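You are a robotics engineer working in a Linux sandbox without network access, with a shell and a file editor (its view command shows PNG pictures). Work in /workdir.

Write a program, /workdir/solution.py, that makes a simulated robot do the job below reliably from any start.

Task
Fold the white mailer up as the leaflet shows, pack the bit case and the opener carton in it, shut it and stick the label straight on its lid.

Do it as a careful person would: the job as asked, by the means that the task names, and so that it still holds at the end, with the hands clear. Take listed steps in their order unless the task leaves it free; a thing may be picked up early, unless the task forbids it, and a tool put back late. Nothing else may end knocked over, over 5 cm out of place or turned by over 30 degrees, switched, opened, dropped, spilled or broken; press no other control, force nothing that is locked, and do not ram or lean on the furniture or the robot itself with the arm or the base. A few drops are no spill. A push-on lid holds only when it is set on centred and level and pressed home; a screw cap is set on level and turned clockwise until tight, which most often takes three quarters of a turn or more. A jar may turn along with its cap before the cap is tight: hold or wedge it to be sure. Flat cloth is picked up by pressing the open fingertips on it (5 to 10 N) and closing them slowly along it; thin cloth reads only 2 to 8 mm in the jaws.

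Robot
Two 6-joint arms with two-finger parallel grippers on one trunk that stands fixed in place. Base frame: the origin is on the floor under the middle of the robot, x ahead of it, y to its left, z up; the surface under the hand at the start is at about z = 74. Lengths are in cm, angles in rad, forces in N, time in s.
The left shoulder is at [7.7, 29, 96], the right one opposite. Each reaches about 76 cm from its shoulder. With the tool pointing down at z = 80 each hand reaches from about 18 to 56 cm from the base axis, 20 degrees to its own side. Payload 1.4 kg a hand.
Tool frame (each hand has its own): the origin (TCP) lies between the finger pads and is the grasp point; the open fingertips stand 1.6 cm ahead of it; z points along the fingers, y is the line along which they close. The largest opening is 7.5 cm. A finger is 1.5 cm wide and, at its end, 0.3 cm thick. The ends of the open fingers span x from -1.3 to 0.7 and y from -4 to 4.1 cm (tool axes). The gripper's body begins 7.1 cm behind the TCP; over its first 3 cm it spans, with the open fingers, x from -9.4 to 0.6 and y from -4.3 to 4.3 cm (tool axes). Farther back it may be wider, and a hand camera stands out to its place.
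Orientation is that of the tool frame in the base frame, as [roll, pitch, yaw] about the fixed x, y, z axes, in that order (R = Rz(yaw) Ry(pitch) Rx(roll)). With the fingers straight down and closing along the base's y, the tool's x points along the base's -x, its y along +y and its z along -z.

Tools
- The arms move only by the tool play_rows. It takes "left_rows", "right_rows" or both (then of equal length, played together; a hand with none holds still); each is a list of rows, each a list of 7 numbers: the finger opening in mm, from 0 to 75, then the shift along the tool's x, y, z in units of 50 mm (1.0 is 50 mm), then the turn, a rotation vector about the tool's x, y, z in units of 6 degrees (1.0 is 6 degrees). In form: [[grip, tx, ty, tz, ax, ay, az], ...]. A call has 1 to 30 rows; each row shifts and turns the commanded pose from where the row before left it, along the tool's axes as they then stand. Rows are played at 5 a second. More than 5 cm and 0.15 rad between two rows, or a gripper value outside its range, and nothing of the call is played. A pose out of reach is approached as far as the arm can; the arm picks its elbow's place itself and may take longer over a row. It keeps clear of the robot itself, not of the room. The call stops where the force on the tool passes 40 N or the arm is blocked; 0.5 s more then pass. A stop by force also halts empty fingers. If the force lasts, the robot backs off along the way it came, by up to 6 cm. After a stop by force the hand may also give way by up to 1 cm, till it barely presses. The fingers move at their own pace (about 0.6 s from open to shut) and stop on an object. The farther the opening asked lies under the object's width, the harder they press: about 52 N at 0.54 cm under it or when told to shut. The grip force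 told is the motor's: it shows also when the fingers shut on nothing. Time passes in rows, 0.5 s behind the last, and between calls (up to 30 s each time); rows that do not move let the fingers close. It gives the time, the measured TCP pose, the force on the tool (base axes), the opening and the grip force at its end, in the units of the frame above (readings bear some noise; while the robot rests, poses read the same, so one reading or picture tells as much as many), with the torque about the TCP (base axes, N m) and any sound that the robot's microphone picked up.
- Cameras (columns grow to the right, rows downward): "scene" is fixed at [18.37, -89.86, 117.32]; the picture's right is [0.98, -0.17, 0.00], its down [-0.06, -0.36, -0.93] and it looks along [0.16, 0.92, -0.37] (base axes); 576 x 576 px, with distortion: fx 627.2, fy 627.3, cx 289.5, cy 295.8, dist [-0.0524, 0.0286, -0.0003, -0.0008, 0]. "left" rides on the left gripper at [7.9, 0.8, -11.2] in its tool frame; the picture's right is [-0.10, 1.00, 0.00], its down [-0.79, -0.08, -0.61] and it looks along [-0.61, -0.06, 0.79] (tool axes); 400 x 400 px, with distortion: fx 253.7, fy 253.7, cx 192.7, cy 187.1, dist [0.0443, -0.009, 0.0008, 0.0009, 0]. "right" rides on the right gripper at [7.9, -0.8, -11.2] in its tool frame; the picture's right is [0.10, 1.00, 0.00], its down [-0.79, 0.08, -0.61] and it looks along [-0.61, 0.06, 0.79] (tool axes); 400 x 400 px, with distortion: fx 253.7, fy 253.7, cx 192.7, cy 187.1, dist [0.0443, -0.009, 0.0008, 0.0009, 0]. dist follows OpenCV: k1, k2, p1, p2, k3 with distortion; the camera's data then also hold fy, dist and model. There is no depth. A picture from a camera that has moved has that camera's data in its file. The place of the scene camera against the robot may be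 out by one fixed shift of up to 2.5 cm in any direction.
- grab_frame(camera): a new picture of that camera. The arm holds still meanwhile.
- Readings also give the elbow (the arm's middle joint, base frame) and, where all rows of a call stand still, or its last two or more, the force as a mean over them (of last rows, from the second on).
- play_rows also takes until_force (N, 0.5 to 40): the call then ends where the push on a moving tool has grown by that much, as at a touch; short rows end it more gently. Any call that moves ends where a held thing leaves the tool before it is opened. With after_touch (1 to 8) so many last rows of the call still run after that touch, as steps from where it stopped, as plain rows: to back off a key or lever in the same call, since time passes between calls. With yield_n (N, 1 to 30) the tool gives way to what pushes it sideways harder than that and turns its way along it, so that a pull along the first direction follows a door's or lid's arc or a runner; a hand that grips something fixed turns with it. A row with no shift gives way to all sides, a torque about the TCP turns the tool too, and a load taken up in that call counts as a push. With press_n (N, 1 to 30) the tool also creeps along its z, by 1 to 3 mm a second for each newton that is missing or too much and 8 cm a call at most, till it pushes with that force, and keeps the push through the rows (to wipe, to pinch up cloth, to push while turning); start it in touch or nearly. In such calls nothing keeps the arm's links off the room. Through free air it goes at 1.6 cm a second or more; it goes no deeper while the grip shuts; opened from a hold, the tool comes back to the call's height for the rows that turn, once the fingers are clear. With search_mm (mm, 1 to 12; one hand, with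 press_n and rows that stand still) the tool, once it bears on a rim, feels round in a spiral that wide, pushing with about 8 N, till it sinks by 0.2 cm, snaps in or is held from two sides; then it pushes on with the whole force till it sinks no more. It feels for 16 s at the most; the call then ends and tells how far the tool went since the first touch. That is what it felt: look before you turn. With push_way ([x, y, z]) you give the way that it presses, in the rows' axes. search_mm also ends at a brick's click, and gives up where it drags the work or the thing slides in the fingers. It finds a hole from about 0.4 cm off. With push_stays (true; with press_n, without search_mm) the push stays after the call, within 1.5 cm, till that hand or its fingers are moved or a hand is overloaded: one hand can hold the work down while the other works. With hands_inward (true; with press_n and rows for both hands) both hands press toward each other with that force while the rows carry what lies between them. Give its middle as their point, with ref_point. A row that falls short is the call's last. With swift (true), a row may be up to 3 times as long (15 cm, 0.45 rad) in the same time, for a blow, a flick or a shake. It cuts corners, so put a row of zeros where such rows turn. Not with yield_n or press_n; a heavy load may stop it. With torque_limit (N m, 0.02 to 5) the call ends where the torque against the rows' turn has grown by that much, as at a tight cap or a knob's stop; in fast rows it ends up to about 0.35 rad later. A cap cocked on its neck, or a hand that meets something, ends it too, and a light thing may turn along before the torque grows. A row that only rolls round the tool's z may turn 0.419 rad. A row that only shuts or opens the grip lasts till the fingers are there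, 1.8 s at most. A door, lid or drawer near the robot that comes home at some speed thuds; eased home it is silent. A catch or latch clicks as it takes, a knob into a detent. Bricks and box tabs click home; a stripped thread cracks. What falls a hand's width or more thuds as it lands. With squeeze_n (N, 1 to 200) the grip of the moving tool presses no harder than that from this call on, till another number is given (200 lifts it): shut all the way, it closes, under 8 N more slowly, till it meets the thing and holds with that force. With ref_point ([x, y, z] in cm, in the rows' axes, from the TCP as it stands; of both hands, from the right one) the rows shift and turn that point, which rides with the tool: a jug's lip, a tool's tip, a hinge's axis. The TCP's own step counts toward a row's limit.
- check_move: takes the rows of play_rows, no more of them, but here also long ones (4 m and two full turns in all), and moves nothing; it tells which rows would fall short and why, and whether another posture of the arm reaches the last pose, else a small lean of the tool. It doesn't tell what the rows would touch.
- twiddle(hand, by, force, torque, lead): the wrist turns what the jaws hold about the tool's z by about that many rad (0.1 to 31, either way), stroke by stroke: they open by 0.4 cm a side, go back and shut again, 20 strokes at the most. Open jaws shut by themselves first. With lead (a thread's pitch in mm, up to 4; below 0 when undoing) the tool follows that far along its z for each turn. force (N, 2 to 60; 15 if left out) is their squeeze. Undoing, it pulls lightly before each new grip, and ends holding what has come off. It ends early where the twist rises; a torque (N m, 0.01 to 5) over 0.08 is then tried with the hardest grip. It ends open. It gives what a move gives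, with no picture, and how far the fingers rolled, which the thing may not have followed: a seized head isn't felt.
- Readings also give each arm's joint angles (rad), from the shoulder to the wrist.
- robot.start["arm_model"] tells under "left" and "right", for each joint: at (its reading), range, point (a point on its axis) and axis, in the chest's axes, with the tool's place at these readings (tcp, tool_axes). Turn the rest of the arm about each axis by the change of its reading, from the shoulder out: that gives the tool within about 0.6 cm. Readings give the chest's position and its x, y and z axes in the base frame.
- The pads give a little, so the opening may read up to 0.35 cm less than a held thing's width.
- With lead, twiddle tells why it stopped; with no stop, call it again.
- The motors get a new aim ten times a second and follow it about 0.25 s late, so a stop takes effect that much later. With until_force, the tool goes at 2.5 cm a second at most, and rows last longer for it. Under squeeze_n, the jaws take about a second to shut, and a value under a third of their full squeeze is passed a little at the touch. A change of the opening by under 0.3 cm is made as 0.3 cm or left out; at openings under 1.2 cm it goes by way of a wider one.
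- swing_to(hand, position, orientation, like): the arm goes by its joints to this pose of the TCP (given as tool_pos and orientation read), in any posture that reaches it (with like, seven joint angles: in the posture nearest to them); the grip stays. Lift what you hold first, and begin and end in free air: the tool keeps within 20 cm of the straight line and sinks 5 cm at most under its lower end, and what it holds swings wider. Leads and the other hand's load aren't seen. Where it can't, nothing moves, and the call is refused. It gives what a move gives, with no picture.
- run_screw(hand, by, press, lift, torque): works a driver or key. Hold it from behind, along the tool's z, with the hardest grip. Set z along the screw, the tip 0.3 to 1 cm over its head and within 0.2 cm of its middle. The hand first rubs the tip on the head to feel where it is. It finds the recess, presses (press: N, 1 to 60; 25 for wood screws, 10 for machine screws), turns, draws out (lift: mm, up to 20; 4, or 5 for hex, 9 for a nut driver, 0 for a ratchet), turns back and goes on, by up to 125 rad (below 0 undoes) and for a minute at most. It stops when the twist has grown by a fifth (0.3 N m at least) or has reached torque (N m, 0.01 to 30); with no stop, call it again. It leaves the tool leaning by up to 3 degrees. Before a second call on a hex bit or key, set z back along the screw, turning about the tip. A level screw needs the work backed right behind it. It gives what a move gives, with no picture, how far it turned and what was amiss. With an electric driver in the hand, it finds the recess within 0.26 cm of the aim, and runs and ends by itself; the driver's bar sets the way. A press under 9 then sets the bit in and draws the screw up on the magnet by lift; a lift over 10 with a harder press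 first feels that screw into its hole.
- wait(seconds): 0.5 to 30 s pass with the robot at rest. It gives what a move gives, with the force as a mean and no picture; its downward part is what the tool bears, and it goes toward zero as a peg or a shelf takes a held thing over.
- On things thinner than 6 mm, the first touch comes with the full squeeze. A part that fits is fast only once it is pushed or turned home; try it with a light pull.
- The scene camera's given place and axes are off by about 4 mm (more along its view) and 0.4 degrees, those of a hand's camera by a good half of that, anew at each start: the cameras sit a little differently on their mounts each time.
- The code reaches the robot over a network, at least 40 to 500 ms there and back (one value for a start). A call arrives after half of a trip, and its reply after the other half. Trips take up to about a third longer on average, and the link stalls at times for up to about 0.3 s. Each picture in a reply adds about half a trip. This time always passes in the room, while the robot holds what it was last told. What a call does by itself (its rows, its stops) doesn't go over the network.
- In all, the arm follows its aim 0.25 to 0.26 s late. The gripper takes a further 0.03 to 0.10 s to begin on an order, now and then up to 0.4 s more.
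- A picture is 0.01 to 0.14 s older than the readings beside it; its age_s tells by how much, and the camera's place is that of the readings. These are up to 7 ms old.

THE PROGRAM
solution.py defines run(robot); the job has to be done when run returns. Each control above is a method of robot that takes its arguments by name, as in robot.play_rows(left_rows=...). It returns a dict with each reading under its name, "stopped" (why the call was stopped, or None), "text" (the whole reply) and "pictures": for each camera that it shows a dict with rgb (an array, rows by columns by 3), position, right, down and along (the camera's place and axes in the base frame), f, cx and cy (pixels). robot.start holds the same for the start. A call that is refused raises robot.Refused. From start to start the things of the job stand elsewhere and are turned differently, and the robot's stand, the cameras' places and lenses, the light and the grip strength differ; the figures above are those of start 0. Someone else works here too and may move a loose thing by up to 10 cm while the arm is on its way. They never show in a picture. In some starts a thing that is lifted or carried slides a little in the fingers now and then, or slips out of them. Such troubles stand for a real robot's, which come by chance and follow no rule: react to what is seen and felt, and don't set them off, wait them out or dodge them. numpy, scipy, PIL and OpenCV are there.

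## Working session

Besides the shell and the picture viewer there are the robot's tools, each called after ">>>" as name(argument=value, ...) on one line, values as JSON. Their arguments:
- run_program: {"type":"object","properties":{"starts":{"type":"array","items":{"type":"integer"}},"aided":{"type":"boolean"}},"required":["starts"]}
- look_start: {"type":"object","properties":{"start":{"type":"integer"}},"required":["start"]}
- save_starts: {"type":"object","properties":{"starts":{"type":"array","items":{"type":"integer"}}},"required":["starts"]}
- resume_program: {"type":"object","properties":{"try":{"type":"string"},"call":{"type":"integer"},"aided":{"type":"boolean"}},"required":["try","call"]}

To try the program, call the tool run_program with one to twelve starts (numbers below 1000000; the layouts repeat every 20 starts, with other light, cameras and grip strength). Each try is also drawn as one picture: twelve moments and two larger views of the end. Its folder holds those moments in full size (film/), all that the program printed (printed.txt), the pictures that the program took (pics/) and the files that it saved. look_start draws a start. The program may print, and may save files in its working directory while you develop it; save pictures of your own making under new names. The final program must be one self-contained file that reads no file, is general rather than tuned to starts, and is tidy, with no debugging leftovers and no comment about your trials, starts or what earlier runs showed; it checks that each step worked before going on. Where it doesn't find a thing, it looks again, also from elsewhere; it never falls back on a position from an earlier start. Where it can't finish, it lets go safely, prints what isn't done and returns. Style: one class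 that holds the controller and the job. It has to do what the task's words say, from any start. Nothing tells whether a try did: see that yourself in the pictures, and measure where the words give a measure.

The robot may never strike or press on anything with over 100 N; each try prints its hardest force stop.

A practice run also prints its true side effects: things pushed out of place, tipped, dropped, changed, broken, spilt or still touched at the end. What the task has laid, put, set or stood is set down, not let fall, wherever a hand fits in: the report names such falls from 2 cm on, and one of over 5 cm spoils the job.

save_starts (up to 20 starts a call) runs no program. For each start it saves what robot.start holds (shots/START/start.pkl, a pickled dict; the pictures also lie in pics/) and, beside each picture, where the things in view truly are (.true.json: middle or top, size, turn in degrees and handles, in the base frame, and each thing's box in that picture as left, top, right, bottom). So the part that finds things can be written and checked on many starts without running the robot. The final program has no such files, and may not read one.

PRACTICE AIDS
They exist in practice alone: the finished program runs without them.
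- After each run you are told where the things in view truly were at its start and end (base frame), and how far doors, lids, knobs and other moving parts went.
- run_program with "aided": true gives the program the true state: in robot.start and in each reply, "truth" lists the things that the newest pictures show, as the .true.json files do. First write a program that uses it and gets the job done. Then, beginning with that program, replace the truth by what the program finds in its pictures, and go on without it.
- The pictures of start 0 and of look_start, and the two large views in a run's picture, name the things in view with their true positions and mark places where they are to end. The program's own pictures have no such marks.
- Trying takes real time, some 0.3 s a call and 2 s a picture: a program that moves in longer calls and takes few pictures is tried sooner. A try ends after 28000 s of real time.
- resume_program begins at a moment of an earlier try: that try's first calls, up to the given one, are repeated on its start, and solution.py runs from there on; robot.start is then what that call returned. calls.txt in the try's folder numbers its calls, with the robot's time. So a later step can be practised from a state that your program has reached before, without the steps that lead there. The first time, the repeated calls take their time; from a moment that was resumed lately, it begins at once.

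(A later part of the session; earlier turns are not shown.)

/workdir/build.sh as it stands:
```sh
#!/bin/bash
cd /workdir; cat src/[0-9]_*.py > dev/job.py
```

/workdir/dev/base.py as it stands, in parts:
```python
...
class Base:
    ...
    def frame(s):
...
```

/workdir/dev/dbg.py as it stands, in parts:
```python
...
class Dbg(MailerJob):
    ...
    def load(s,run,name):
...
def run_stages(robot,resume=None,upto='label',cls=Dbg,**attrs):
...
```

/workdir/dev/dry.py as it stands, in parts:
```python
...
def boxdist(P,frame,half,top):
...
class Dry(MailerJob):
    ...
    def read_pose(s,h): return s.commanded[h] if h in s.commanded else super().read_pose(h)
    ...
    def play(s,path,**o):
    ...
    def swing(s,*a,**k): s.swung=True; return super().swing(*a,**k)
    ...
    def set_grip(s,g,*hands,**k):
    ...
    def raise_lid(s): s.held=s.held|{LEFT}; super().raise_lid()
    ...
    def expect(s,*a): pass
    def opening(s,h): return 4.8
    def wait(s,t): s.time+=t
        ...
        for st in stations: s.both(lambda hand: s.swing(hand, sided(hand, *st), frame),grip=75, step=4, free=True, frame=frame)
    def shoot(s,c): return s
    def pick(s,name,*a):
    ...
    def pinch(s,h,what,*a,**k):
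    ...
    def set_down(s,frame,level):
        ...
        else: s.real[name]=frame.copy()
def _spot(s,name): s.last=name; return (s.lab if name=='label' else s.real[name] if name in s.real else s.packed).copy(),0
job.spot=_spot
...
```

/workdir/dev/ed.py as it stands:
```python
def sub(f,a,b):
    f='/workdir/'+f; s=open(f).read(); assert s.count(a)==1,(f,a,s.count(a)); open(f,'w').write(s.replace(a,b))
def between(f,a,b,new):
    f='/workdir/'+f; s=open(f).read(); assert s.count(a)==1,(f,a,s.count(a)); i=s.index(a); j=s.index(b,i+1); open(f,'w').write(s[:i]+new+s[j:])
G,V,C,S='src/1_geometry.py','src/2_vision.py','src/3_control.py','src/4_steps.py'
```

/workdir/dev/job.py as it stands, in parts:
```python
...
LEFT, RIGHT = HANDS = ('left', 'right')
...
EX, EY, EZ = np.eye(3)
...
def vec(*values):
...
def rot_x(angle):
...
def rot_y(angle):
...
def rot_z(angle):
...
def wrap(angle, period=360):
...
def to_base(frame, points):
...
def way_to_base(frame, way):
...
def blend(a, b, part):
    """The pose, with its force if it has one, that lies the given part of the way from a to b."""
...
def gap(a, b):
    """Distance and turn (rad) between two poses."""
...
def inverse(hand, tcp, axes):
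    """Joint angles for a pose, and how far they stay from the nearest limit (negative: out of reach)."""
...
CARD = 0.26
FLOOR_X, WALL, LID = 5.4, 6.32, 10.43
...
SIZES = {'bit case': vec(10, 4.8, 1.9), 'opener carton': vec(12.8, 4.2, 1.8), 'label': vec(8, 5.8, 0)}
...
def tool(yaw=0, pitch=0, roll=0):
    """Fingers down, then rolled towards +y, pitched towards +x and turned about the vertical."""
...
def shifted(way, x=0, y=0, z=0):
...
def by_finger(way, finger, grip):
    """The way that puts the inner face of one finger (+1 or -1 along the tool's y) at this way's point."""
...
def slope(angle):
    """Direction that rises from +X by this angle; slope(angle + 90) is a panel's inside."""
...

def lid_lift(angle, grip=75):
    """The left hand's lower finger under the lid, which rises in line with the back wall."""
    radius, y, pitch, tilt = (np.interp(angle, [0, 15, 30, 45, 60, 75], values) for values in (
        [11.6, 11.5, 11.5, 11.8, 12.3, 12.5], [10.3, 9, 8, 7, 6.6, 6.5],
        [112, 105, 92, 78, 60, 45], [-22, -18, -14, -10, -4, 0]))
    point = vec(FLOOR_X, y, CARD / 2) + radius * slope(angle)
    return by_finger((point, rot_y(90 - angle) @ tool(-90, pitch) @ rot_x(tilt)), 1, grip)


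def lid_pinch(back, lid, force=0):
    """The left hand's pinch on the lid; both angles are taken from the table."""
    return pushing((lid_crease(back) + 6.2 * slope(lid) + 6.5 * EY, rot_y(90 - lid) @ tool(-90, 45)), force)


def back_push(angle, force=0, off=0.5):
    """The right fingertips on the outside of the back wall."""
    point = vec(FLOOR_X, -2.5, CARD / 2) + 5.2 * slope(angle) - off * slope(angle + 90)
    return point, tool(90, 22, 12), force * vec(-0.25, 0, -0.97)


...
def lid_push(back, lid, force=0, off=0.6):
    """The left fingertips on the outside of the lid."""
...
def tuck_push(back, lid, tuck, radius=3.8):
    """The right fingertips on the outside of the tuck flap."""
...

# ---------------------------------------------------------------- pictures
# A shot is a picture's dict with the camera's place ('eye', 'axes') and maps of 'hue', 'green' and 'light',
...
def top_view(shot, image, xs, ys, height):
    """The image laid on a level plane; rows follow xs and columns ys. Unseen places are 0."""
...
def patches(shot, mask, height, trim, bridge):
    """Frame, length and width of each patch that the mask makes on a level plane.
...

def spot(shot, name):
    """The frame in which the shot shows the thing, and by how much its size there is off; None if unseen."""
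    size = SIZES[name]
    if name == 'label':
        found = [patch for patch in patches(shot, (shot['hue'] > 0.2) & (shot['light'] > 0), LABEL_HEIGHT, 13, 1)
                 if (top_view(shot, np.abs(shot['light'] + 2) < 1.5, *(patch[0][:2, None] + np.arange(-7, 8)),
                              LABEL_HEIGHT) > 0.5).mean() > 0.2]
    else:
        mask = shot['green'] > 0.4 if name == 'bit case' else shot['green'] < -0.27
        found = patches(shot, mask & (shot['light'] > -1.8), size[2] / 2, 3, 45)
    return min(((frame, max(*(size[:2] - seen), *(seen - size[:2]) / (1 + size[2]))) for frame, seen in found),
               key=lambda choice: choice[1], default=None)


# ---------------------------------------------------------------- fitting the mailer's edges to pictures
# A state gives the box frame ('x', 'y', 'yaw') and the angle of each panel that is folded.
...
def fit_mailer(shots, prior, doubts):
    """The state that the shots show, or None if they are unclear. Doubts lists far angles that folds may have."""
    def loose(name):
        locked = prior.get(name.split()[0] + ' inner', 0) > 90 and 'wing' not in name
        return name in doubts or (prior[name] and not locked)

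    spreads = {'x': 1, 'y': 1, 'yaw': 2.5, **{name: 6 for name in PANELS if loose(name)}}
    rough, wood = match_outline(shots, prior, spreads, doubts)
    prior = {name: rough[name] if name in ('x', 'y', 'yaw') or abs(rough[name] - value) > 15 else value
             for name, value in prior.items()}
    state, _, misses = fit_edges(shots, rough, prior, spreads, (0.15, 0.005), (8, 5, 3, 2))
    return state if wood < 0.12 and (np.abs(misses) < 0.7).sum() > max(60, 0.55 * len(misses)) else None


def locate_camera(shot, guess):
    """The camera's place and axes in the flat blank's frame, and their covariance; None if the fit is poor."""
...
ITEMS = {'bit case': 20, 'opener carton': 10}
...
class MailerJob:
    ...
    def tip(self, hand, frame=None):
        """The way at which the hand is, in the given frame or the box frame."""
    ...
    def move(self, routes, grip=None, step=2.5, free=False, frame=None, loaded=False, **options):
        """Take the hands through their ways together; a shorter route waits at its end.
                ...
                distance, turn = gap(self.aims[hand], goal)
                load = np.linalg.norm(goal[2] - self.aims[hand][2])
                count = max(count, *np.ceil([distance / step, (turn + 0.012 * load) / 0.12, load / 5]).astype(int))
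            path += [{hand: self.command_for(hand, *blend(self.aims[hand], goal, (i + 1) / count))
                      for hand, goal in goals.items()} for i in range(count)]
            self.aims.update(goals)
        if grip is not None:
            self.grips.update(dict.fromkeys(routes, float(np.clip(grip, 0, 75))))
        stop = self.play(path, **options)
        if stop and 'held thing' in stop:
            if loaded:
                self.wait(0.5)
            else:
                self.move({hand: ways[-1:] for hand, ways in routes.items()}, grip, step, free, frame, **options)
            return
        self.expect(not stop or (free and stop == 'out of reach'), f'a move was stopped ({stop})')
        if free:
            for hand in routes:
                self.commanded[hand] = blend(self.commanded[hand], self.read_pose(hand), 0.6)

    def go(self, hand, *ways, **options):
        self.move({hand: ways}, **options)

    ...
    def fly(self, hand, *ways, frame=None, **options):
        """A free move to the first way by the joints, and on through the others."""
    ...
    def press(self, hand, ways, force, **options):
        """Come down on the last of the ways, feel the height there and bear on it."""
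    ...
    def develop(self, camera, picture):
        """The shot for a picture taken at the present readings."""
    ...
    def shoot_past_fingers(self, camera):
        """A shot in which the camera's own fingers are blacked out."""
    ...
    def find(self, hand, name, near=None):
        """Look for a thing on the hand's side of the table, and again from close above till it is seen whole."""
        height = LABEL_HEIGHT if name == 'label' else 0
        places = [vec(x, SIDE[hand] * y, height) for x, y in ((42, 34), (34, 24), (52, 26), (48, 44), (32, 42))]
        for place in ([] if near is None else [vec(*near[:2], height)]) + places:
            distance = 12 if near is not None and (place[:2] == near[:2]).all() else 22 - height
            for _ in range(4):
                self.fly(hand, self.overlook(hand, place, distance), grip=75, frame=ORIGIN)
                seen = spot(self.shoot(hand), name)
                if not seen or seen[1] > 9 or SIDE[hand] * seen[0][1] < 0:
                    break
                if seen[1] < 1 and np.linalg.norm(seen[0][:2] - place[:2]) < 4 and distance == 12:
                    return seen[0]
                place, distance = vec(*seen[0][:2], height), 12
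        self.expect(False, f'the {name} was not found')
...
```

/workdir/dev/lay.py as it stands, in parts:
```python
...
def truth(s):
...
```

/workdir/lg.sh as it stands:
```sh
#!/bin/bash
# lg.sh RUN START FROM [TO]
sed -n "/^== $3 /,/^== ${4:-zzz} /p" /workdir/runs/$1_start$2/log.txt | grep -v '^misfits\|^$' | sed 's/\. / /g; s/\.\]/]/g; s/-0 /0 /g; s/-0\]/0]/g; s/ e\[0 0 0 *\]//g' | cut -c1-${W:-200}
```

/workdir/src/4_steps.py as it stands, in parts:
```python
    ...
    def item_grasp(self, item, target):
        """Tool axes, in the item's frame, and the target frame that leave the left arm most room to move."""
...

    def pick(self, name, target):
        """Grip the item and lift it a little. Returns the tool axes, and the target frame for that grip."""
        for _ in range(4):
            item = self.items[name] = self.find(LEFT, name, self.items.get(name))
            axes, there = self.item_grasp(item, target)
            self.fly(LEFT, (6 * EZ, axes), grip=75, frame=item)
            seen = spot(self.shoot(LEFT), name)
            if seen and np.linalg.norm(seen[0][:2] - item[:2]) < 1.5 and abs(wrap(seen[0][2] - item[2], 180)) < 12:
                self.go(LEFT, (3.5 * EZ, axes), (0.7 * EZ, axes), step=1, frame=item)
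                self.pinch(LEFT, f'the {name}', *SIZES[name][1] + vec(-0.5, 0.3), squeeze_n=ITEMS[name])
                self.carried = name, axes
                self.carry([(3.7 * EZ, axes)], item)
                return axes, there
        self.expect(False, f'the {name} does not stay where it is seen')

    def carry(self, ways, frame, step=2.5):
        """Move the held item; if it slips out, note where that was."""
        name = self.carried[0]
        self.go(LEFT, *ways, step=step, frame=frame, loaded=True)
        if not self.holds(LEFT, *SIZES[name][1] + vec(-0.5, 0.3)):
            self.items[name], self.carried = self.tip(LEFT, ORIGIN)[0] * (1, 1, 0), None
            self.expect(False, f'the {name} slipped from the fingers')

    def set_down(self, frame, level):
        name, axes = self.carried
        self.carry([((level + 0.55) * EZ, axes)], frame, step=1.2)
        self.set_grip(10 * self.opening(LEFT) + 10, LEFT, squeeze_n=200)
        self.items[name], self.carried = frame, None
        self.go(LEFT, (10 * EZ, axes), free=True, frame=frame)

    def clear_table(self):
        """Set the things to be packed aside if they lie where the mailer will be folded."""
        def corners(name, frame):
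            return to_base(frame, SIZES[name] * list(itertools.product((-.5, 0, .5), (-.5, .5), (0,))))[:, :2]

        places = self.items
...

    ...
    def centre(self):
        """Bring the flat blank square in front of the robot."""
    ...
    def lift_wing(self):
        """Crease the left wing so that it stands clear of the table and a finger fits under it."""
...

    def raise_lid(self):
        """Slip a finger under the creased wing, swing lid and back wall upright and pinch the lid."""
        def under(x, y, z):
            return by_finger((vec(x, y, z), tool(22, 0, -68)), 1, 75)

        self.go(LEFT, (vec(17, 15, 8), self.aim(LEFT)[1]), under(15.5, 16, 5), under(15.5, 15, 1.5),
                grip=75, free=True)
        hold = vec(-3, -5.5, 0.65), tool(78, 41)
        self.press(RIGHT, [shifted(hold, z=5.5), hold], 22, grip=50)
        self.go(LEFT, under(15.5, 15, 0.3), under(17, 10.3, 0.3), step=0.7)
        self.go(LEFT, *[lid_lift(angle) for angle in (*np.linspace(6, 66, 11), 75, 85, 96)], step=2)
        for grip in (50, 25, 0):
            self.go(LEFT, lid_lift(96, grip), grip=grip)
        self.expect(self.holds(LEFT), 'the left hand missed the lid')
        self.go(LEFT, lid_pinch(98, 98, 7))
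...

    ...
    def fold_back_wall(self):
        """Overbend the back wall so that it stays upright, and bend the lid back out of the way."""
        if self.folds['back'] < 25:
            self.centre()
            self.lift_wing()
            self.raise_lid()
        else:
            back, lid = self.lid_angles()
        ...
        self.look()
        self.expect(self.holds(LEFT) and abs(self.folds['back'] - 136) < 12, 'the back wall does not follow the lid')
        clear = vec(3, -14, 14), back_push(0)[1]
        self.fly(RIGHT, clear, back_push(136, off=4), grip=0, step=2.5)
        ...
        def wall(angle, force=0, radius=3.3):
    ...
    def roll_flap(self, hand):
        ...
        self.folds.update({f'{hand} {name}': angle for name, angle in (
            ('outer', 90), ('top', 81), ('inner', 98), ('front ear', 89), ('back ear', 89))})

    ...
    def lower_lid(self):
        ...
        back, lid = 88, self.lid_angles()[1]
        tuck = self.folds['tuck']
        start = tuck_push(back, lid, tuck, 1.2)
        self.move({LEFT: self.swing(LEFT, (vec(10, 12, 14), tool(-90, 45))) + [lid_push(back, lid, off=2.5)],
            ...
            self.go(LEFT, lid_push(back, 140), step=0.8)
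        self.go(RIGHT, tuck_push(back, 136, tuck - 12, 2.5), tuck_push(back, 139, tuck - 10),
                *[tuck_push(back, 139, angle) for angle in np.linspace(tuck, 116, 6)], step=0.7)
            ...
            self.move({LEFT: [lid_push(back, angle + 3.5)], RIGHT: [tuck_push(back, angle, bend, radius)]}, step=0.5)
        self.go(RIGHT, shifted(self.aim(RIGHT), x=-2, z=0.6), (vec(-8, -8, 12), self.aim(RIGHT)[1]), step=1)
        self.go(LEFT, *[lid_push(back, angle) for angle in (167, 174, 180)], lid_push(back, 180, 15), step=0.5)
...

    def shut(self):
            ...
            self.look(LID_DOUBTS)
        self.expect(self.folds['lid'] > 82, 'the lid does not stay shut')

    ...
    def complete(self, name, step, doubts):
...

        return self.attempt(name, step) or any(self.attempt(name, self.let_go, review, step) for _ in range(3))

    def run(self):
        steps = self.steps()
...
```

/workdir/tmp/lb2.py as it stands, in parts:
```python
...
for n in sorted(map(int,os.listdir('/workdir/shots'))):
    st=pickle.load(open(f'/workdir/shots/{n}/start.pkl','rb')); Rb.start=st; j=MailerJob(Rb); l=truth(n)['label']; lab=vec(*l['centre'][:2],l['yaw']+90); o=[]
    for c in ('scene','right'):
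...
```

```bash
cd /workdir && rm -rf src_c14 && cp -r src src_c14 && cd dev && cat > /tmp/e1.py <<'E'
from ed import *
# ---- geometry
between(G,'def lid_lift(','def lid_pinch(','''def lid_lift(angle, grip=75, by_wing=False):
    """The left hand's lower finger under the lid or its wing; the lid rises in line with the back wall."""
    radius, y, pitch, tilt = (np.interp(angle, [0, 15, 30, 45, 60, 75], values) for values in (
        [11.6, 11.5, 11.5, 11.8, 12.3, 12.5], [7, 7, 7, 6.8, 6.6, 6.5],
        [112, 105, 92, 78, 60, 45], [-22, -18, -14, -10, -4, 0]))
    if by_wing:
        radius, y, tilt = 11.6, 10.3, -22
    point = vec(FLOOR_X, y, CARD / 2) + radius * slope(angle)
    return by_finger((point, rot_y(90 - angle) @ tool(-90, pitch) @ rot_x(tilt)), 1, grip)


''')
sub(G,"return point, tool(90, 22, 12), force","return point, tool(80, 30, 10), force")
# ---- vision
between(V,'def spot(','# ---------------------------------------------------------------- fitting','''def spot(shot, name, level=0):
    """The frame in which the shot shows the thing, and by how much its size there is off; None if unseen."""
    size = SIZES[name]
    height = level + size[2] / 2
    if name == 'label':
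        feeder = (shot['hue'] > 0.35) & (np.abs(shot['light'] + 0.75) < 0.6)
        found = [patch for patch in patches(shot, (shot['hue'] > 0.2) & (shot['light'] > 0), height, 31, 1)
                 if top_view(shot, feeder, *(patch[0][:2, None] + np.arange(-7, 8)), height).mean() > 0.15]
    else:
        mask = shot['green'] > 0.4 if name == 'bit case' else shot['green'] < -0.27
        found = patches(shot, mask & (shot['light'] > -1.8), height, 3, 45)
    return min(((frame, max(*(size[:2] - seen), *(seen - size[:2]) / (1 + size[2]))) for frame, seen in found),
               key=lambda choice: choice[1], default=None)


''')
sub(V,"""        locked = prior.get(name.split()[0] + ' inner', 0) > 90 and 'wing' not in name
""","""        side = LEFT if name == 'front' else name.split()[0]
        locked = prior.get(f'{side} inner', 0) > 90 and 'wing' not in name
""")
sub(V,"wood < 0.12 and (np.abs(misses) < 0.7).sum() > max(60,","wood < 0.2 and (np.abs(misses) < 0.7).sum() > max(40,")
# ---- control
between(C,"        stop = self.play(path, **options)\n        if stop and 'held thing'","    def go(self",'''        stop = self.play(path, **options)
        while stop and ('held thing' in stop or (free and stop == 'out of reach')):
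            if loaded:
                return self.wait(0.5)
            behind = [sum(gap(self.commanded[hand], poses[hand])[0] for hand in routes) for poses in path]
            path = path[np.argmin(behind) + 1:]
            stop = path and self.play(path, **options)
        self.expect(not stop, f'a move was stopped ({stop})')
        self.aims.update(goals)
        if free:
            for hand in routes:
                self.commanded[hand] = blend(self.commanded[hand], self.read_pose(hand), 0.6)

''')
sub(C,"seen = spot(self.shoot(hand), name)","seen = spot(self.shoot_past_fingers(hand) if height else self.shoot(hand), name, height)")
# ---- steps
between(S,"    def pick(self","    def carry(self",'''    def item_frame(self, name, near, level=0):
        """The frame, turned like the given one, in which the left camera sees the whole item; None if it does not."""
        seen = spot(self.shoot(LEFT), name, level)
        if seen and seen[1] < 1.2:
            return vec(*seen[0][:2], near[2] + wrap(seen[0][2] - near[2], 180))
        return None

    def pick(self, name, target):
        """Grip the item and lift it a little. Returns the tool axes, and the target frame for that grip."""
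        def check():
            seen = self.item_frame(name, item)
            self.expect(seen is not None and (np.abs(seen - item) < (1.2, 1.2, 10)).all(), f'the {name} has moved')

        item = self.items[name] = self.find(LEFT, name, self.items.get(name))
        axes, there = self.item_grasp(item, target)
        self.fly(LEFT, (7 * EZ, axes), (3.2 * EZ, axes), grip=75, frame=item)
        check()
        self.go(LEFT, (0.7 * EZ, axes), step=0.3, frame=item, until_force=15)
        check()
        self.pinch(LEFT, f'the {name}', *SIZES[name][1] + vec(-0.5, 0.3), squeeze_n=ITEMS[name])
        self.carried = name, axes
        self.carry([(3.7 * EZ, axes)], item)
        return axes, there

''')
between(S,"    def set_down(self","    def clear_table",'''    def set_down(self, frame, level):
        """Lower the item that hangs over the frame, allowing for where it sits in the fingers."""
        name, axes = self.carried
        point = self.tip(LEFT, frame)[0]
        seen = self.item_frame(name, frame, point[2] - 0.7)
        aim = frame if seen is None else vec(*to_base(frame, point)[:2], frame[2]) + frame - seen
        self.carry([(point[2] * EZ, axes), ((level + 0.55) * EZ, axes)], aim, step=1.2)
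        self.set_grip(10 * self.opening(LEFT) + 10, LEFT, squeeze_n=200)
        self.items[name], self.carried = frame, None
        self.go(LEFT, (10 * EZ, axes), free=True, frame=aim)

''')
between(S,"    def raise_lid(self","        for grip in (50, 25, 0):\n            self.go(LEFT, lid_lift(96",'''    def raise_lid(self):
        """Lift the lid by its wing till it stays off the table, then swing it upright on a finger and pinch it."""
        def under(x, y, z):
            return by_finger((vec(x, y, z), tool(22, 0, -68)), 1, 75)

        self.fly(LEFT, under(15.5, 17, 7), under(15.5, 16, 1.5), grip=75)
        hold = vec(-3.5, -7, 0.65), tool(90, 44)
        self.press(RIGHT, self.swing(RIGHT, shifted(hold, z=5.5)) + [hold], 22, grip=50)
        self.go(LEFT, under(15.5, 15, 0.3), under(17, 10.3, 0.3), step=0.7)
        self.go(LEFT, *[lid_lift(angle, by_wing=True) for angle in range(6, 49, 6)], step=2)
        self.wait(2)
        self.go(LEFT, *[lid_lift(angle, by_wing=True) for angle in (40, 30, 20, 10, 4)], lid_lift(4), step=2)
        self.go(LEFT, *[lid_lift(angle) for angle in (*range(12, 67, 9), 75, 85, 96)], step=2)
''')
sub(S,'''        if self.folds['back'] < 25:
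            self.centre()
            self.lift_wing()
            self.raise_lid()
''','''        if self.folds['back'] < 35:
            if self.folds['back'] < 6:
                self.centre()
                self.lift_wing()
            self.raise_lid()
''')
sub(S,"clear = vec(3, -14, 14), back_push(0)[1]","clear = vec(2, -14, 14), tool(65, 30, 4)")
sub(S,"        tuck = self.folds['tuck']\n","        tuck = min(self.folds['tuck'], 60)\n")
between(S,"        self.go(RIGHT, tuck_push(back, 136, tuck - 12","        self.go(RIGHT, shifted(self.aim(RIGHT), x=-2, z=0.6)",'''        self.move({LEFT: [lid_push(back, 140)],
                   RIGHT: [tuck_push(back, 136, tuck - 12, 2.5), tuck_push(back, 139, tuck - 10),
                           *[tuck_push(back, 139, angle) for angle in np.linspace(tuck, 118, 6)]]}, step=0.7, free=True)
        for angle, bend, radius in ((142, 120, 3.8), (147, 120, 3.6), (152, 118, 3.3), (156, 114, 2.9), (159, 109, 2.5)):
            self.move({LEFT: [lid_push(back, angle + 1.5)], RIGHT: [tuck_push(back, angle, bend, radius)]},
                      step=0.5, free=True)
''')
sub(S,"        self.expect(self.folds['lid'] > 82, 'the lid does not stay shut')","        self.expect(self.folds['lid'] > 82, 'the lid does not stay shut')")
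sub(S,"""('outer', 90), ('top', 81), ('inner', 98), ('front ear', 89), ('back ear', 89))})""","""('outer', 90), ('top', 81), ('inner', 98), ('front ear', 89), ('back ear', 89))}, front=89)""")
sub(S,"for _ in range(3))\n\n    def run","for _ in range(5))\n\n    def run")
E
python3 /tmp/e1.py 2>&1 || PYTHONPATH=. python3 /tmp/e1.py; cd .. && ./build.sh && sed -i 's/def _spot(s,name):/def _spot(s,name,*a):/; s/    def shoot(s,c): return s/    def shoot(s,c): return s\n    def shoot_past_fingers(s,c): return s\n    def item_frame(s,name,near,level=0): s.last=name; return near.copy()/' dev/dry.py && cd tmp && time python3 ../dev/dry.py "[1,2,5,12]" x b 2>&1 | cut -c1-220
```

```text
Traceback (most recent call last):
  File "/tmp/e1.py", line 1, in <module>
    from ed import *
ModuleNotFoundError: No module named 'ed'
time 685 calls 292 {'prepare': 54, 'clear': 48, 'square': 123, 'back': 345, 'front': 148, 'left': 259, 'right': 290, 'tuck': 74, 'case': 135, 'carton': 91, 'wings': 133, 'shut': 107, 'label': 206}
('prepare', 'reach') 1 7.6@5[l69:0/8j4]
('back', 'reach') 4 5.2@1[l1293:2/5j3] 5.2@2[l1293:2/5j3] 5.2@5[l1293:2/5j3] 5.2@12[l1293:2/5j3]
('front', 'plate') 4 1.2@1[r1324:12/13] 1.2@2[r1324:12/13] 1.2@5[r1324:12/13] 1.2@12[r1324:12/13]
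('front', 'boxl1344') 4 1.3@1[l1344:8/9body] 1.3@2[l1344:8/9body] 1.3@5[l1344:8/9body] 1.3@12[l1344:8/9body]
('left', 'reach') 4 7.7@1[l1390:16/20j3] 7.7@2[l1390:16/20j3] 7.7@5[l1390:16/20j3] 7.7@12[l1390:16/20j3]
('left', 'item') 1 0.9@2[l1406:15/16]
('right', 'feeder') 1 1.6@5[r1406:15/16]
('right', 'boxl1472') 4 1.0@1[l1472:12/13tip] 1.0@2[l1472:12/13tip] 1.0@5[l1472:12/13tip] 1.0@12[l1472:12/13tip]
('case', 'item') 1 0.9@12[l1128:8/9]
('carton', 'boxl1526') 2 1.2@1[l1526:10/27fin] 1.2@5[l1526:10/27fin]
('wings', 'reach') 4 7.8@1[l1575:2/3j6] 7.8@2[l1575:2/3j6] 7.8@5[l1575:2/3j6] 7.8@12[l1575:2/3j6]
('wings', 'feeder') 1 1.2@12[r1575:0/3]
('shut', 'hands') 4 1.4@1[1605:4/17] 1.4@2[1605:4/17] 1.4@5[1605:4/17] 1.4@12[1605:4/17]
('label', 'reach') 4 4.7@1[r1647:17/18j4] 6.0@12[r1661:6/7j4] 7.4@2[r1661:6/7j6] 8.1@5[r1662:0/2j6]
('label', 'hands') 1 1.4@2[1663:6/24]
real	0m18.255s
user	0m18.387s
sys	0m0.048s
```

```bash
cd /workdir/dev && python3 - <<'E'
from ed import *
sub(S,"        tuck = min(self.folds['tuck'], 60)\n","        tuck = self.folds['tuck'] if lid < 128 else 50\n")
E
cd .. && ./build.sh && cat > solution.py <<'E'
import sys; sys.path.insert(0,'/workdir/dev')
from dbg import run_stages
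def run(robot): run_stages(robot,resume=('104_start5','back'),upto='front')
E
```

```text
(no output)
```

>>> resume_program(try="104_start5", call=86, aided=true)

```text
start 5: the program ran to its end; ended at 445 s after 203 calls; force stops 0; side effects: none; picture: runs/106_start5/film.png
truly, at the start (base frame, cm): white mailer middle [28.5, -4.8, 74.1], turned -89.0 degrees; bit case middle [30.5, 33.0, 74.9], turned 9.0 degrees; white mailer inside top [28.9, -4.8, 74.3], turned -89.0 degrees; opener carton middle [42.2, 26.2, 74.9], turned 65.0 degrees; label middle [39.0, -30.0, 81.5], turned -103.0 degrees; white mailer right outer wall middle [28.7, -17.3, 74.1], turned to -0.0 degrees (shut 90.0, open 0.0); white mailer right back ear middle [37.1, -16.0, 74.1], turned to 0.0 degrees (shut 90.0, open 0.0); white mailer right wall top middle [28.8, -20.8, 74.1], turned to 0.0 degrees (shut 90.0, open 0.0); white mailer back wall middle [37.1, -4.6, 74.1], turned to -0.0 degrees (shut 90.0, open 0.0); white mailer right front ear middle [20.3, -16.3, 74.1], turned to -0.0 degrees (shut 90.0, open 0.0); white mailer right inner wall middle [28.8, -24.2, 74.1], turned to 0.0 degrees (shut 90.0, open 0.0); white mailer front wall middle [20.0, -4.9, 74.1], turned to 0.0 degrees (shut 90.0, open 0.0); white mailer right lid wing middle [45.6, -15.0, 74.1], turned to 0.0 degrees (shut 90.0, open 0.0); white mailer left inner wall middle [28.2, 14.6, 74.1], turned to 0.0 degrees (shut 90.0, open 0.0); white mailer left wall top middle [28.3, 11.2, 74.1], turned to 0.0 degrees (shut 90.0, open 0.0); white mailer lid middle [45.5, -4.5, 74.1], turned to -0.0 degrees (shut 90.0, open 0.0)
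truly, at the end (base frame, cm): white mailer middle [31.0, 0.5, 74.2], turned -93.0 degrees; bit case middle [41.3, 39.0, 74.9], turned -1.0 degrees; white mailer inside top [31.4, 0.5, 74.3], turned -93.0 degrees; opener carton middle [55.2, 35.1, 74.9], turned 0.0 degrees; label middle [39.0, -30.0, 81.5], turned -103.0 degrees; white mailer left lid wing middle [48.5, 9.7, 75.5], turned to 35.8 degrees (shut 90.0, open 0.0); white mailer lid middle [47.9, -0.4, 74.1], turned to 0.0 degrees (shut 90.0, open 0.0); white mailer left back ear middle [40.0, 11.4, 74.2], turned to 0.1 degrees (shut 90.0, open 0.0); white mailer right lid wing middle [47.3, -10.9, 74.2], turned to 0.0 degrees (shut 90.0, open 0.0); white mailer back wall middle [39.6, 0.1, 74.1], turned to -0.0 degrees (shut 90.0, open 0.0); white mailer right back ear middle [38.8, -11.3, 74.2], turned to 0.0 degrees (shut 90.0, open 0.0); white mailer tuck flap middle [55.9, -0.9, 74.2], turned to 0.1 degrees (shut 90.0, open 0.0); white mailer left outer wall middle [31.7, 13.0, 74.2], turned to 0.0 degrees (shut 90.0, open 0.0); white mailer left wall top middle [31.9, 16.5, 74.2], turned to 0.1 degrees (shut 90.0, open 0.0); white mailer left inner wall middle [32.1, 19.9, 74.2], turned to -0.0 degrees (shut 90.0, open 0.0); white mailer right outer wall middle [30.3, -11.9, 74.2], turned to 0.0 degrees (shut 90.0, open 0.0)
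truly, parts that move: white mailer right outer wall turns from 90 (shut) to 0 (open) degrees: -0 at the start, -0 to 0.1 on the way, 0 at the end; white mailer right back ear turns from 90 (shut) to 0 (open) degrees: 0 at the start, 0 to 0 on the way, 0 at the end; white mailer right wall top turns from 90 (shut) to 0 (open) degrees: 0 at the start, 0 to 0 on the way, 0 at the end; white mailer back wall turns from 90 (shut) to 0 (open) degrees: -0 at the start, -0 to 0.8 on the way, -0 at the end; white mailer right front ear turns from 90 (shut) to 0 (open) degrees: -0 at the start, -0 to 0.1 on the way, 0.1 at the end; white mailer right inner wall turns from 90 (shut) to 0 (open) degrees: 0 at the start, 0 to 0 on the way, -0 at the end; white mailer front wall turns from 90 (shut) to 0 (open) degrees: 0 at the start, 0 to 0 on the way, -0 at the end; white mailer right lid wing turns from 90 (shut) to 0 (open) degrees: 0 at the start, 0 to 0 on the way, 0 at the end
Trying to fold the back wall: the left hand missed the lid.
Trying to fold the back wall: the left hand missed the lid.
Trying to fold the back wall: the left hand missed the lid.
Trying to fold the back wall: the left hand missed the lid.
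Trying to fold the back wall: the left hand missed the lid.
Trying to fold the back wall: the wing slips off the finger.
Not done: fold the back wall, fold the front wall.
```

```bash
cd /workdir && ./lg.sh 106 5 back | sed -n 8,24p; ls runs/106_start5/film | head -30
```

```text
95 [114] lift_wing:1215 L[18.4 12.1 0.3] e[-0.1 0 0.5] F[-5 1 13] o4.51 
96 [116] lift_wing:1217 L[18.4 10.8 0.3] e[0 1.9 -0.1] F[-4 9 5] o4.54 
97 [119] lift_wing:1218 L[18.5 9.6 3.9] e[0 2 -0.4] F[1 7 -1] o4.56 | Lwing 40
98 [120] lift_wing:1221 L[18.3 12.7 5.3] e[-0.1 0 -0.3] F[5 -1 -1] o4.51 | Lwing 15
99 [122] lift_wing:1226 R[13.7 1.9 5.4] e[0.2 -0.1 -0.2] F[1 0 -2] o0.0 
100 [125] raise_lid:1234 L[15.9 14.8 4.8] e[-0.1 0.1 -0.1] F[-4 0 2] o7.5 
101 [129] raise_lid:1236 R[-3.5 -7 2.3] e[0 0 0.1] F[1 -1 2] o5.02 
102 [130] raise_lid:1236 R[-3.5 -6.9 0.5] e[0 0.1 0.2] F[-3 -4 10] o5.0 | box[0.1 0.2 0 ]
103 [132] raise_lid:1236 R[-3.5 -7.1 0.3] e[0 -0.1 -0.2] F[-2 -3 21] o5.0 
104 [134] raise_lid:1237 L[17.4 9 3.7] e[-0.2 0 0 ] F[-1 2 3] o7.5 
105 [138] raise_lid:1238 L[10.2 8.9 10.7] e[-0.1 -0.1 -0.1] F[0 -1 -2] o7.5 | Lwing 26
106 [140] raise_lid:1239 
107 [143] raise_lid:1240 L[17.1 5.7 4.6] e[0 0 0.1] F[1 0 2] o7.5 | Lwing 13
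108 [148] raise_lid:1241 L[0.3 6.4 12 ] e[-0.1 -0.1 -0.1] F[4 -2 0] o7.5 
109 [149] raise_lid:1243 L[1.7 6.4 12.2] e[0.1 -0.1 -0.1] F[-3 1 0] o5.0 
110 [150] raise_lid:1243 L[2.9 6.5 12.4] e[0.1 0 -0.1] F[-2 1 0] o2.5 
111 [151] raise_lid:1243 L[4.2 6.5 12.5] e[0.1 0 0 ] F[-5 1 0] o0.0 
00_99s.png
01_116s.png
02_151s.png
03_159s.png
04_180s.png
05_217s.png
06_245s.png
07_278s.png
08_326s.png
09_354s.png
10_403s.png
11_445s.png
```

```bash
cd /workdir && ./lg.sh 105 5 back | sed -n 18,36p | cut -c1-150; cat > tmp/v.py <<'E'
import sys,pickle,glob; sys.path.insert(0,'/workdir/dev')
from job import *
d=pickle.load(open(sorted(glob.glob('/workdir/runs/105_start5/x_*.pkl'))[0],'rb'))
ims=[s['rgb'][40:300,50:350] for s in d['shots']][-8:]
cv2.imwrite('/workdir/tmp/lb.png',np.vstack([np.hstack(ims[:4]),np.hstack(ims[4:])])[...,::-1])
E
python3 tmp/v.py
```

```text
106 [134] raise_lid:13 L[17.4 8.9 4 ] e[0.1 0.1 -0.2] F[2 1 -1] o7.5 | Lwing 19
108 [135] raise_lid:13 L[17 8.7 4.3] e[0.1 0.2 -0.6] F[-1 0 -3] o7.5 | Lwing 21
110 [136] raise_lid:13 L[16.8 8.6 4.6] e[0.2 0.3 -0.8] F[-1 0 -5] o7.5 | tuck -2 Lwing 26
112 [137] raise_lid:13 L[16.6 8.5 5 ] e[0.3 0.4 -1.1] F[2 2 -5] o7.5 | back 2 lid -2 Lwing 32
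114 [138] raise_lid:13 L[16 8.2 6 ] e[0.6 0.5 -1.2] F[0 1 -7] o7.5 | back 6 tuck -5 Lwing 46
116 [139] raise_lid:13 L[15.3 7.8 7.3] e[0.8 0.4 -0.9] F[2 3 -4] o7.5 | back 11 lid 5 tuck -1 Lwing 44 box[ 0.3  0.1 -1.1]
118 [140] raise_lid:13 L[14.5 7.5 8.1] e[0.9 0.4 -0.9] F[1 2 -3] o7.5 | back 15 lid 8 Lwing 49 box[ 0.4  0  -2.2]
ave(s.stage); return super().complete(name,*a)
                                                                                          ~~~~~~~~~~~~~~~~^^^^^^^^^
  File "/workdir/dev/job.py", line 1707, in complete
    return self.attempt(name, step) or any(self.attempt(name, self.let_go, review, step) for _ in range(3))
           ~~~~~~~~~~~~^^^^^^^^^^^^
  File "/workdir/dev/dbg.py", line 111, in attempt
    return super().attempt(name,*map(wrapped,actions))
           ~~~~~~~~~~~~~~~^^^^^^^^^^^^^^^^^^^^^^^^^^^^
  File "/workdir/dev/job.py", line 1694, in attempt
    action()
    ~~~~~~^^
  File "/workdir/dev/dbg.py", line 106, in f
```

View /workdir/tmp/lb.png

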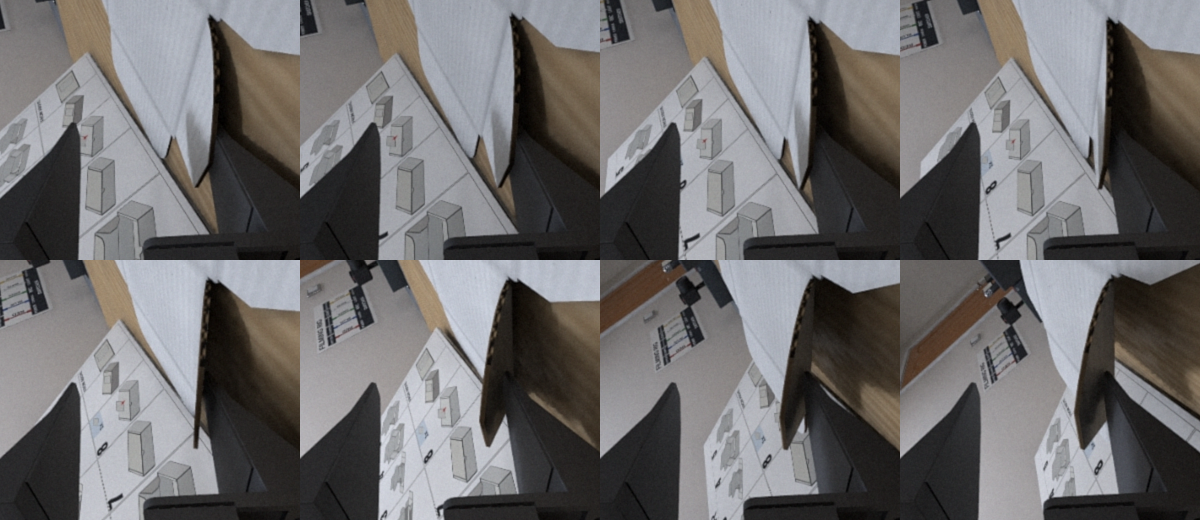

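```bash
cd /workdir && cat > tmp/v.py <<'E'
import sys,pickle,glob; sys.path.insert(0,'/workdir/dev')
from job import *
d=pickle.load(open(sorted(glob.glob('/workdir/runs/106_start5/look_*.pkl'))[0],'rb'))
ims=[cv2.resize(s['rgb'],(600,600),interpolation=cv2.INTER_CUBIC) for s in d['shots']][:3]
cv2.imwrite('/workdir/tmp/lb.png',np.hstack(ims)[...,::-1])
E
python3 tmp/v.py
```

```text
(no output)
```

View /workdir/tmp/lb.png

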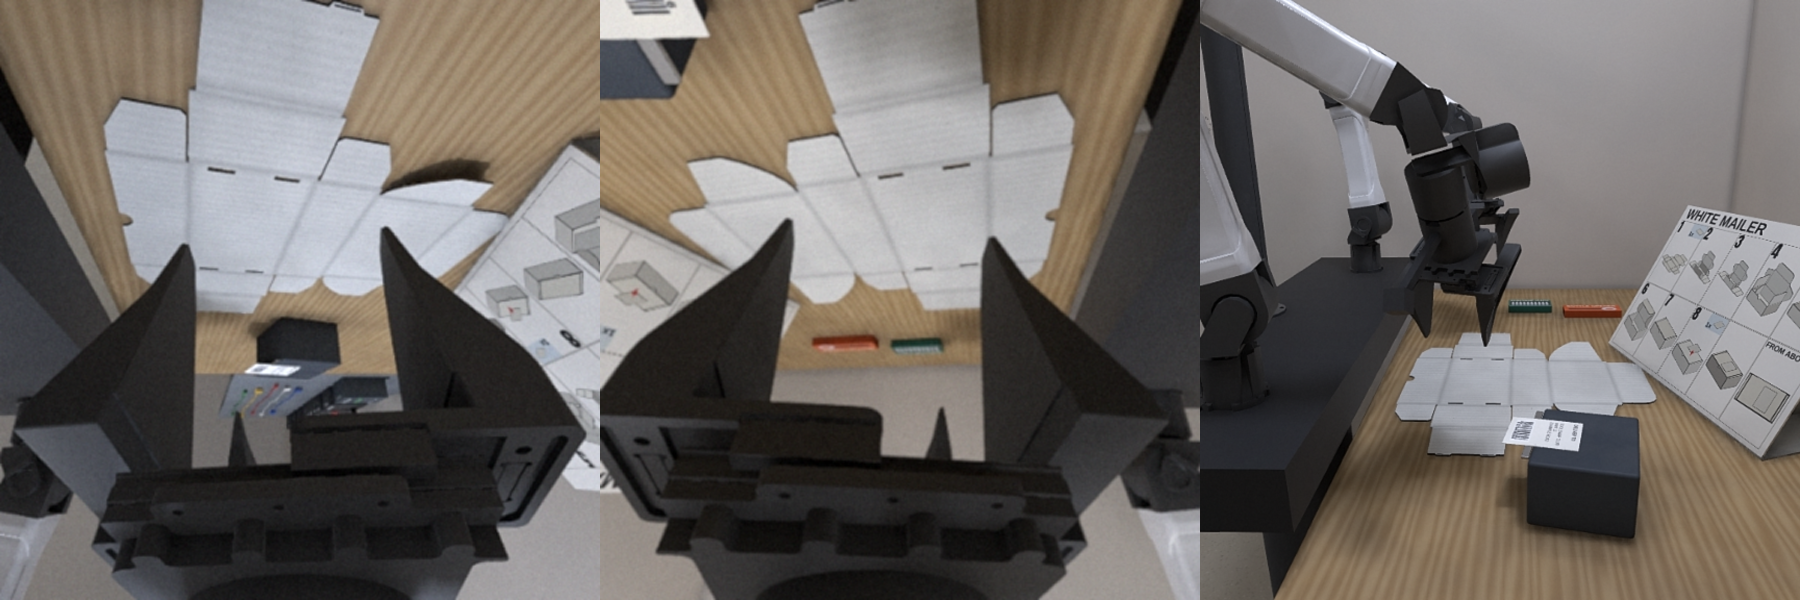

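```bash
cd /workdir && cat > tmp/eas.py <<'E'
import sys,pickle,glob; sys.path.insert(0,'/workdir/dev')
from job import *
from lay import truth
class Rb: pass
rows=[]
for n in (0,1,5,8,13,14,18,16,10,17):
    st=pickle.load(open(f'/workdir/shots/{n}/start.pkl','rb')); Rb.start=st; j=MailerJob(Rb); m=truth(n)['white mailer']; f=vec(*m['centre'][:2],wrap(m['yaw']+90,180))
    s=j.develop('scene',st['pictures']['scene']); seen=locate_camera(s,f)
    if seen: s['eye'],s['axes']=to_base(f,seen[0]),rot_z(f[2])@seen[1]
    xs,ys=np.arange(68,48,-0.1),np.arange(16,-16,-0.1)
    im=np.dstack([top_view(s,s['rgb'][...,c],xs,ys,0.0) for c in range(3)]).astype(np.uint8).copy()
    for x in (55,57,59): cv2.line(im,(0,int((68-x)*10)),(320,int((68-x)*10)),(255,0,0),1)
    for y in (-8,8): cv2.line(im,(int((16-y)*10),0),(int((16-y)*10),200),(0,0,255),1)
    cv2.putText(im,f'{n} {bool(seen)} {s["eye"].round()}',(3,195),0,0.45,(0,0,0)); rows.append(im)
cv2.imwrite('/workdir/tmp/lb.png',np.vstack([np.hstack(rows[:5]),np.hstack(rows[5:])])[...,::-1])
E
python3 tmp/eas.py
```

```text
(no output)
```

View /workdir/tmp/lb.png

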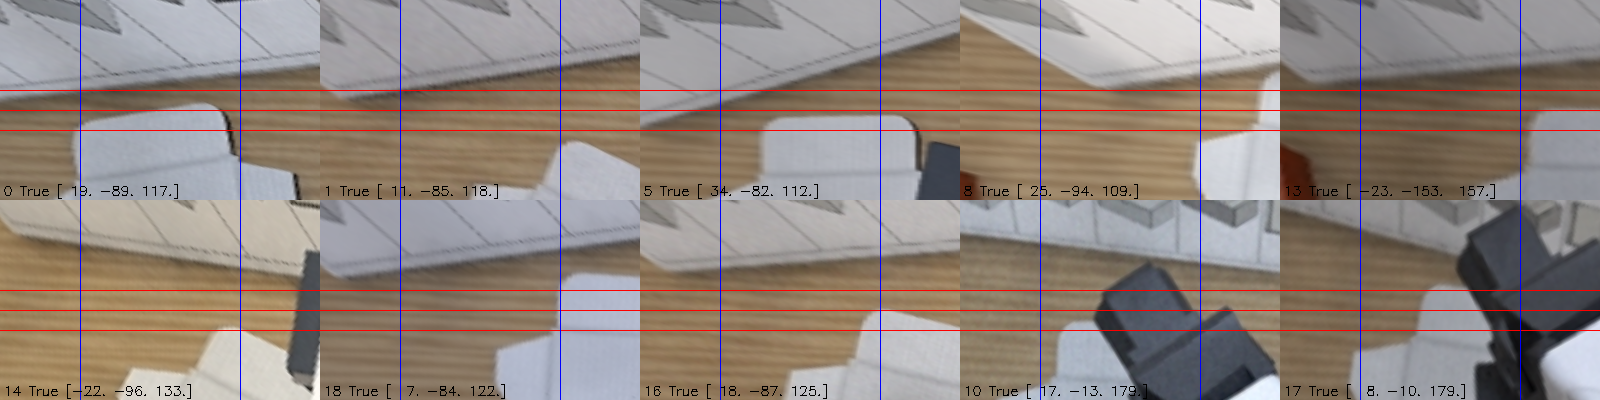

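```bash
cd /workdir && cat > tmp/c3.py <<'E'
import sys; sys.path.insert(0,'/workdir/tmp')
from c1 import *
def sl(h,way,x,y=0,yaw=0):
    p,R,_=way_to_base(vec(x,y,yaw),way); q,m=inverse(h,p-R@TIP,R); j=np.argmin(np.minimum(q-JOINT_RANGE[:,0],JOINT_RANGE[:,1]-q)); return np.degrees(m),j+1
def worst(h,way,xs=(27.2,29.4)): return min(sl(h,way,x,y,w) for x in xs for y in (-2,2) for w in (-4,4))
if __name__=='__main__':
  for ax in ((22,0,-68),(10,0,-68),(0,0,-68),(10,0,-62),(-10,0,-68)):
    u=lambda x,y,z: by_finger((vec(x,y,z),tool(*ax)),1,75)
    print(ax,[f'{a:.0f}j{b}' for a,b in (worst('left',u(*p)) for p in ((15.5,17,7),(17,17,5),(15.5,16,1.5),(17,16,1.5),(17,15,.3),(17,10.3,.3)))])
  print([f'{a:.0f}j{b}' for a,b in (worst('left',lid_lift(a)) for a in (4,12,21,30,39,48,57,66,75,85,96))])
  print([f'{a:.0f}j{b}' for a,b in (worst('left',lid_lift(a,by_wing=True)) for a in (6,12,21,30,39,48))])
  print([f'{a:.0f}j{b}' for a,b in (worst('left',w) for w in (lid_lift(96,0),lid_pinch(98,98)))],worst('right',(vec(-3.5,-7,.4),tool(90,44))),worst('right',(vec(-3.5,-7,6),tool(90,44))))
  print(np.degrees(Rotation.from_matrix(lid_lift(4)[1].T@tool(22,0,-68)).as_rotvec()))
E
python3 tmp/c3.py; cat > tmp/c4.py <<'E'
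import sys; sys.path.insert(0,'/workdir/tmp')
from c1 import *
for n in range(20):
    T=truth(n); m=T['white mailer']; f=vec(*m['centre'][:2],wrap(m['yaw']+90,180)); l=T['label']; lab=vec(*l['centre'][:2],l['yaw']+90); fd=vec(*to_base(lab,(4.3,0,0))[:2],lab[2])
    o=[]
    for tg in (vec(np.clip(f[0]-1.5,31,35),0,0),vec(28.3,0,0)):
        o.append(min(boxdist(to_base(f+(tg-f)*p,RIM_POINTS)-TABLE*EZ,fd,(6,5.9),7.5) for p in np.linspace(0,1.15,12)))
    print(n,f,np.round(o,1),end=' | ')
E
python3 tmp/c4.py
```

```text
(22, 0, -68) ['23j5', '23j5', '24j5', '24j5', '25j5', '29j5']
(10, 0, -68) ['20j5', '20j5', '20j5', '20j5', '20j5', '22j5']
(0, 0, -68) ['18j4', '17j4', '20j5', '20j5', '20j5', '20j5']
(10, 0, -62) ['26j5', '26j5', '26j5', '26j5', '26j5', '28j5']
(-10, 0, -68) ['-11j4', '-22j4', '-2j4', '-16j4', '-8j4', '12j4']
['29j4', '22j4', '20j5', '14j5', '13j5', '16j5', '23j5', '32j5', '37j4', '41j3', '27j3']
['27j5', '25j5', '22j5', '20j5', '22j5', '26j5']
['35j3', '32j3'] (np.float64(13.703834238838876), np.int64(3)) (np.float64(16.87032455389528), np.int64(3))
[-2.5 -0.4 -4.2]
0 [29.2 -3.4  9. ] [9.1 9.1] | 1 [ 26.   -4.1 -25. ] [9.1 9.1] | 2 [30.3 -7.4  5. ] [10. 10.] | 3 [36.9 -8.  -8. ] [0.7 0.7] | 4 [ 34.7   0.9 -15. ] [4.2 4.2] | 5 [28.5 -4.8  1. ] [3.  4.2] | 6 [41.3  2.1 -9. ] [6.8 6.8] | 7 [ 35.2 -14.4  -4. ] [8.1 8.1] | 8 [ 32.5 -19.2  -7. ] [0.4 0.4] | 9 [ 33.1 -10.9  18. ] [6.3 6.3] | 10 [27.8 -0.1 -3. ] [13.2 14. ] | 11 [37.8  2.7  3. ] [5.4 6.7] | 12 [38.8  7.4 24. ] [2.8 3.7] | 13 [ 29.1 -16.5  -1. ] [8.8 8.8] | 14 [ 27.5  -1.  -26. ] [1.5 1.5] | 15 [42.8 -1.   9. ] [8. 8.] | 16 [ 28.6  -7.8 -14. ] [11.7 11.7] | 17 [ 31.2  -1.3 -10. ] [9.4 9.4] | 18 [ 32.4 -14.1  -4. ] [0.6 0.6] | 19 [ 40.9 -11.5  31. ] [3.4 3.4] | 
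```

```bash
cd /workdir && for d in runs/09[7-9]_* runs/10[2-4]_*; do echo -n "$(basename $d): "; sed -n '/^== square/,/^== back/p' $d/log.txt | grep '^FLAT' | sed 's/FLAT//; s/|.*//' | tr -d '\n'; grep -m1 -A0 'raise_lid.*back [0-9][0-9]' $d/log.txt | sed 's/.*L\[[^]]*\]//' | cut -c1-90; done
```

```text
097_start1: 097_start12: 097_start19: 098_start12: 098_start15: 098_start31: 098_start4: 098_start6: 099_start1: 099_start12:  e[0.8 0. -0.1] F[6 -2 -2] o7.51 | back 96 lid 6 box[ 0.6 -0.1 -3.3]
099_start19:  e[0.6 0.2 -0.1] F[5 -1 -1] o7.51 | back 93 lid 7 box[ 0.4 -0.1 -1.8]
099_start8: 102_start1: 102_start19:  e[0.6 0.2 -0.2] F[6 0 -1] o7.51 | back 101 lid 7 box[ 1.3 -0.9 -8. ]
102_start8:  e[0. 0. 0.] F[-4 0 0] o7.45 | back 54 lid 3 box[-8.  -2.1 21.4] !! stopped in row 28 (rig
103_start1:  e[1.5 -0. 0.2] F[7 1 -1] o7.5 | back 97 lid 5 tuck -2 Lwing 19 box[ 1.2 -0.7 -7.6]
103_start19:  e[0.6 0.1 -0.1] F[6 -1 -1] o7.51 | back 93 lid 7 box[ 0.4 -0.  -1.8]
103_start2: 103_start8:  e[0.6 0.1 -0. ] F[5 0 -1] o7.48 | back 94 lid 8 box[ 0.5 -0.1 -2.5]
104_start1:  [ 26.   -3.9 -25.9]  [ 28.6   0.9 -17.6]  [29.6  0.5 -9.8]  [30.3  0.2 -5.7]  [30.8  0.1 -3. ]  e[0.7 -0.1 0. ] F[5 0 0] o7.5 | back 97 lid 6 Lwing 17 box[ 0.8 -0.3 -4.5]t1
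104_start2:  [30.7 -7.5  5. ]  [31.5 -0.7 -0.6]  e[0.6 0.1 0.1] F[5 1 -1] o7.46 | back 95 lid 7 box[ 0.7  0.1 -3.3]
104_start5:  [28.7 -4.9  1. ]  [30.7 -0.3 -1.6] 104_start8:  [ 32.5 -19.2  -7.1]  [31.2 -3.1 -5.9]  [31.  -0.8 -5.2]  [31.  -0.4 -3.5]  e[0.9 -0. 0.1] F[5 0 0] o7.51 | back 97 lid 6 Lwing 19 box[ 0.9 -0.4 -5.4]
```

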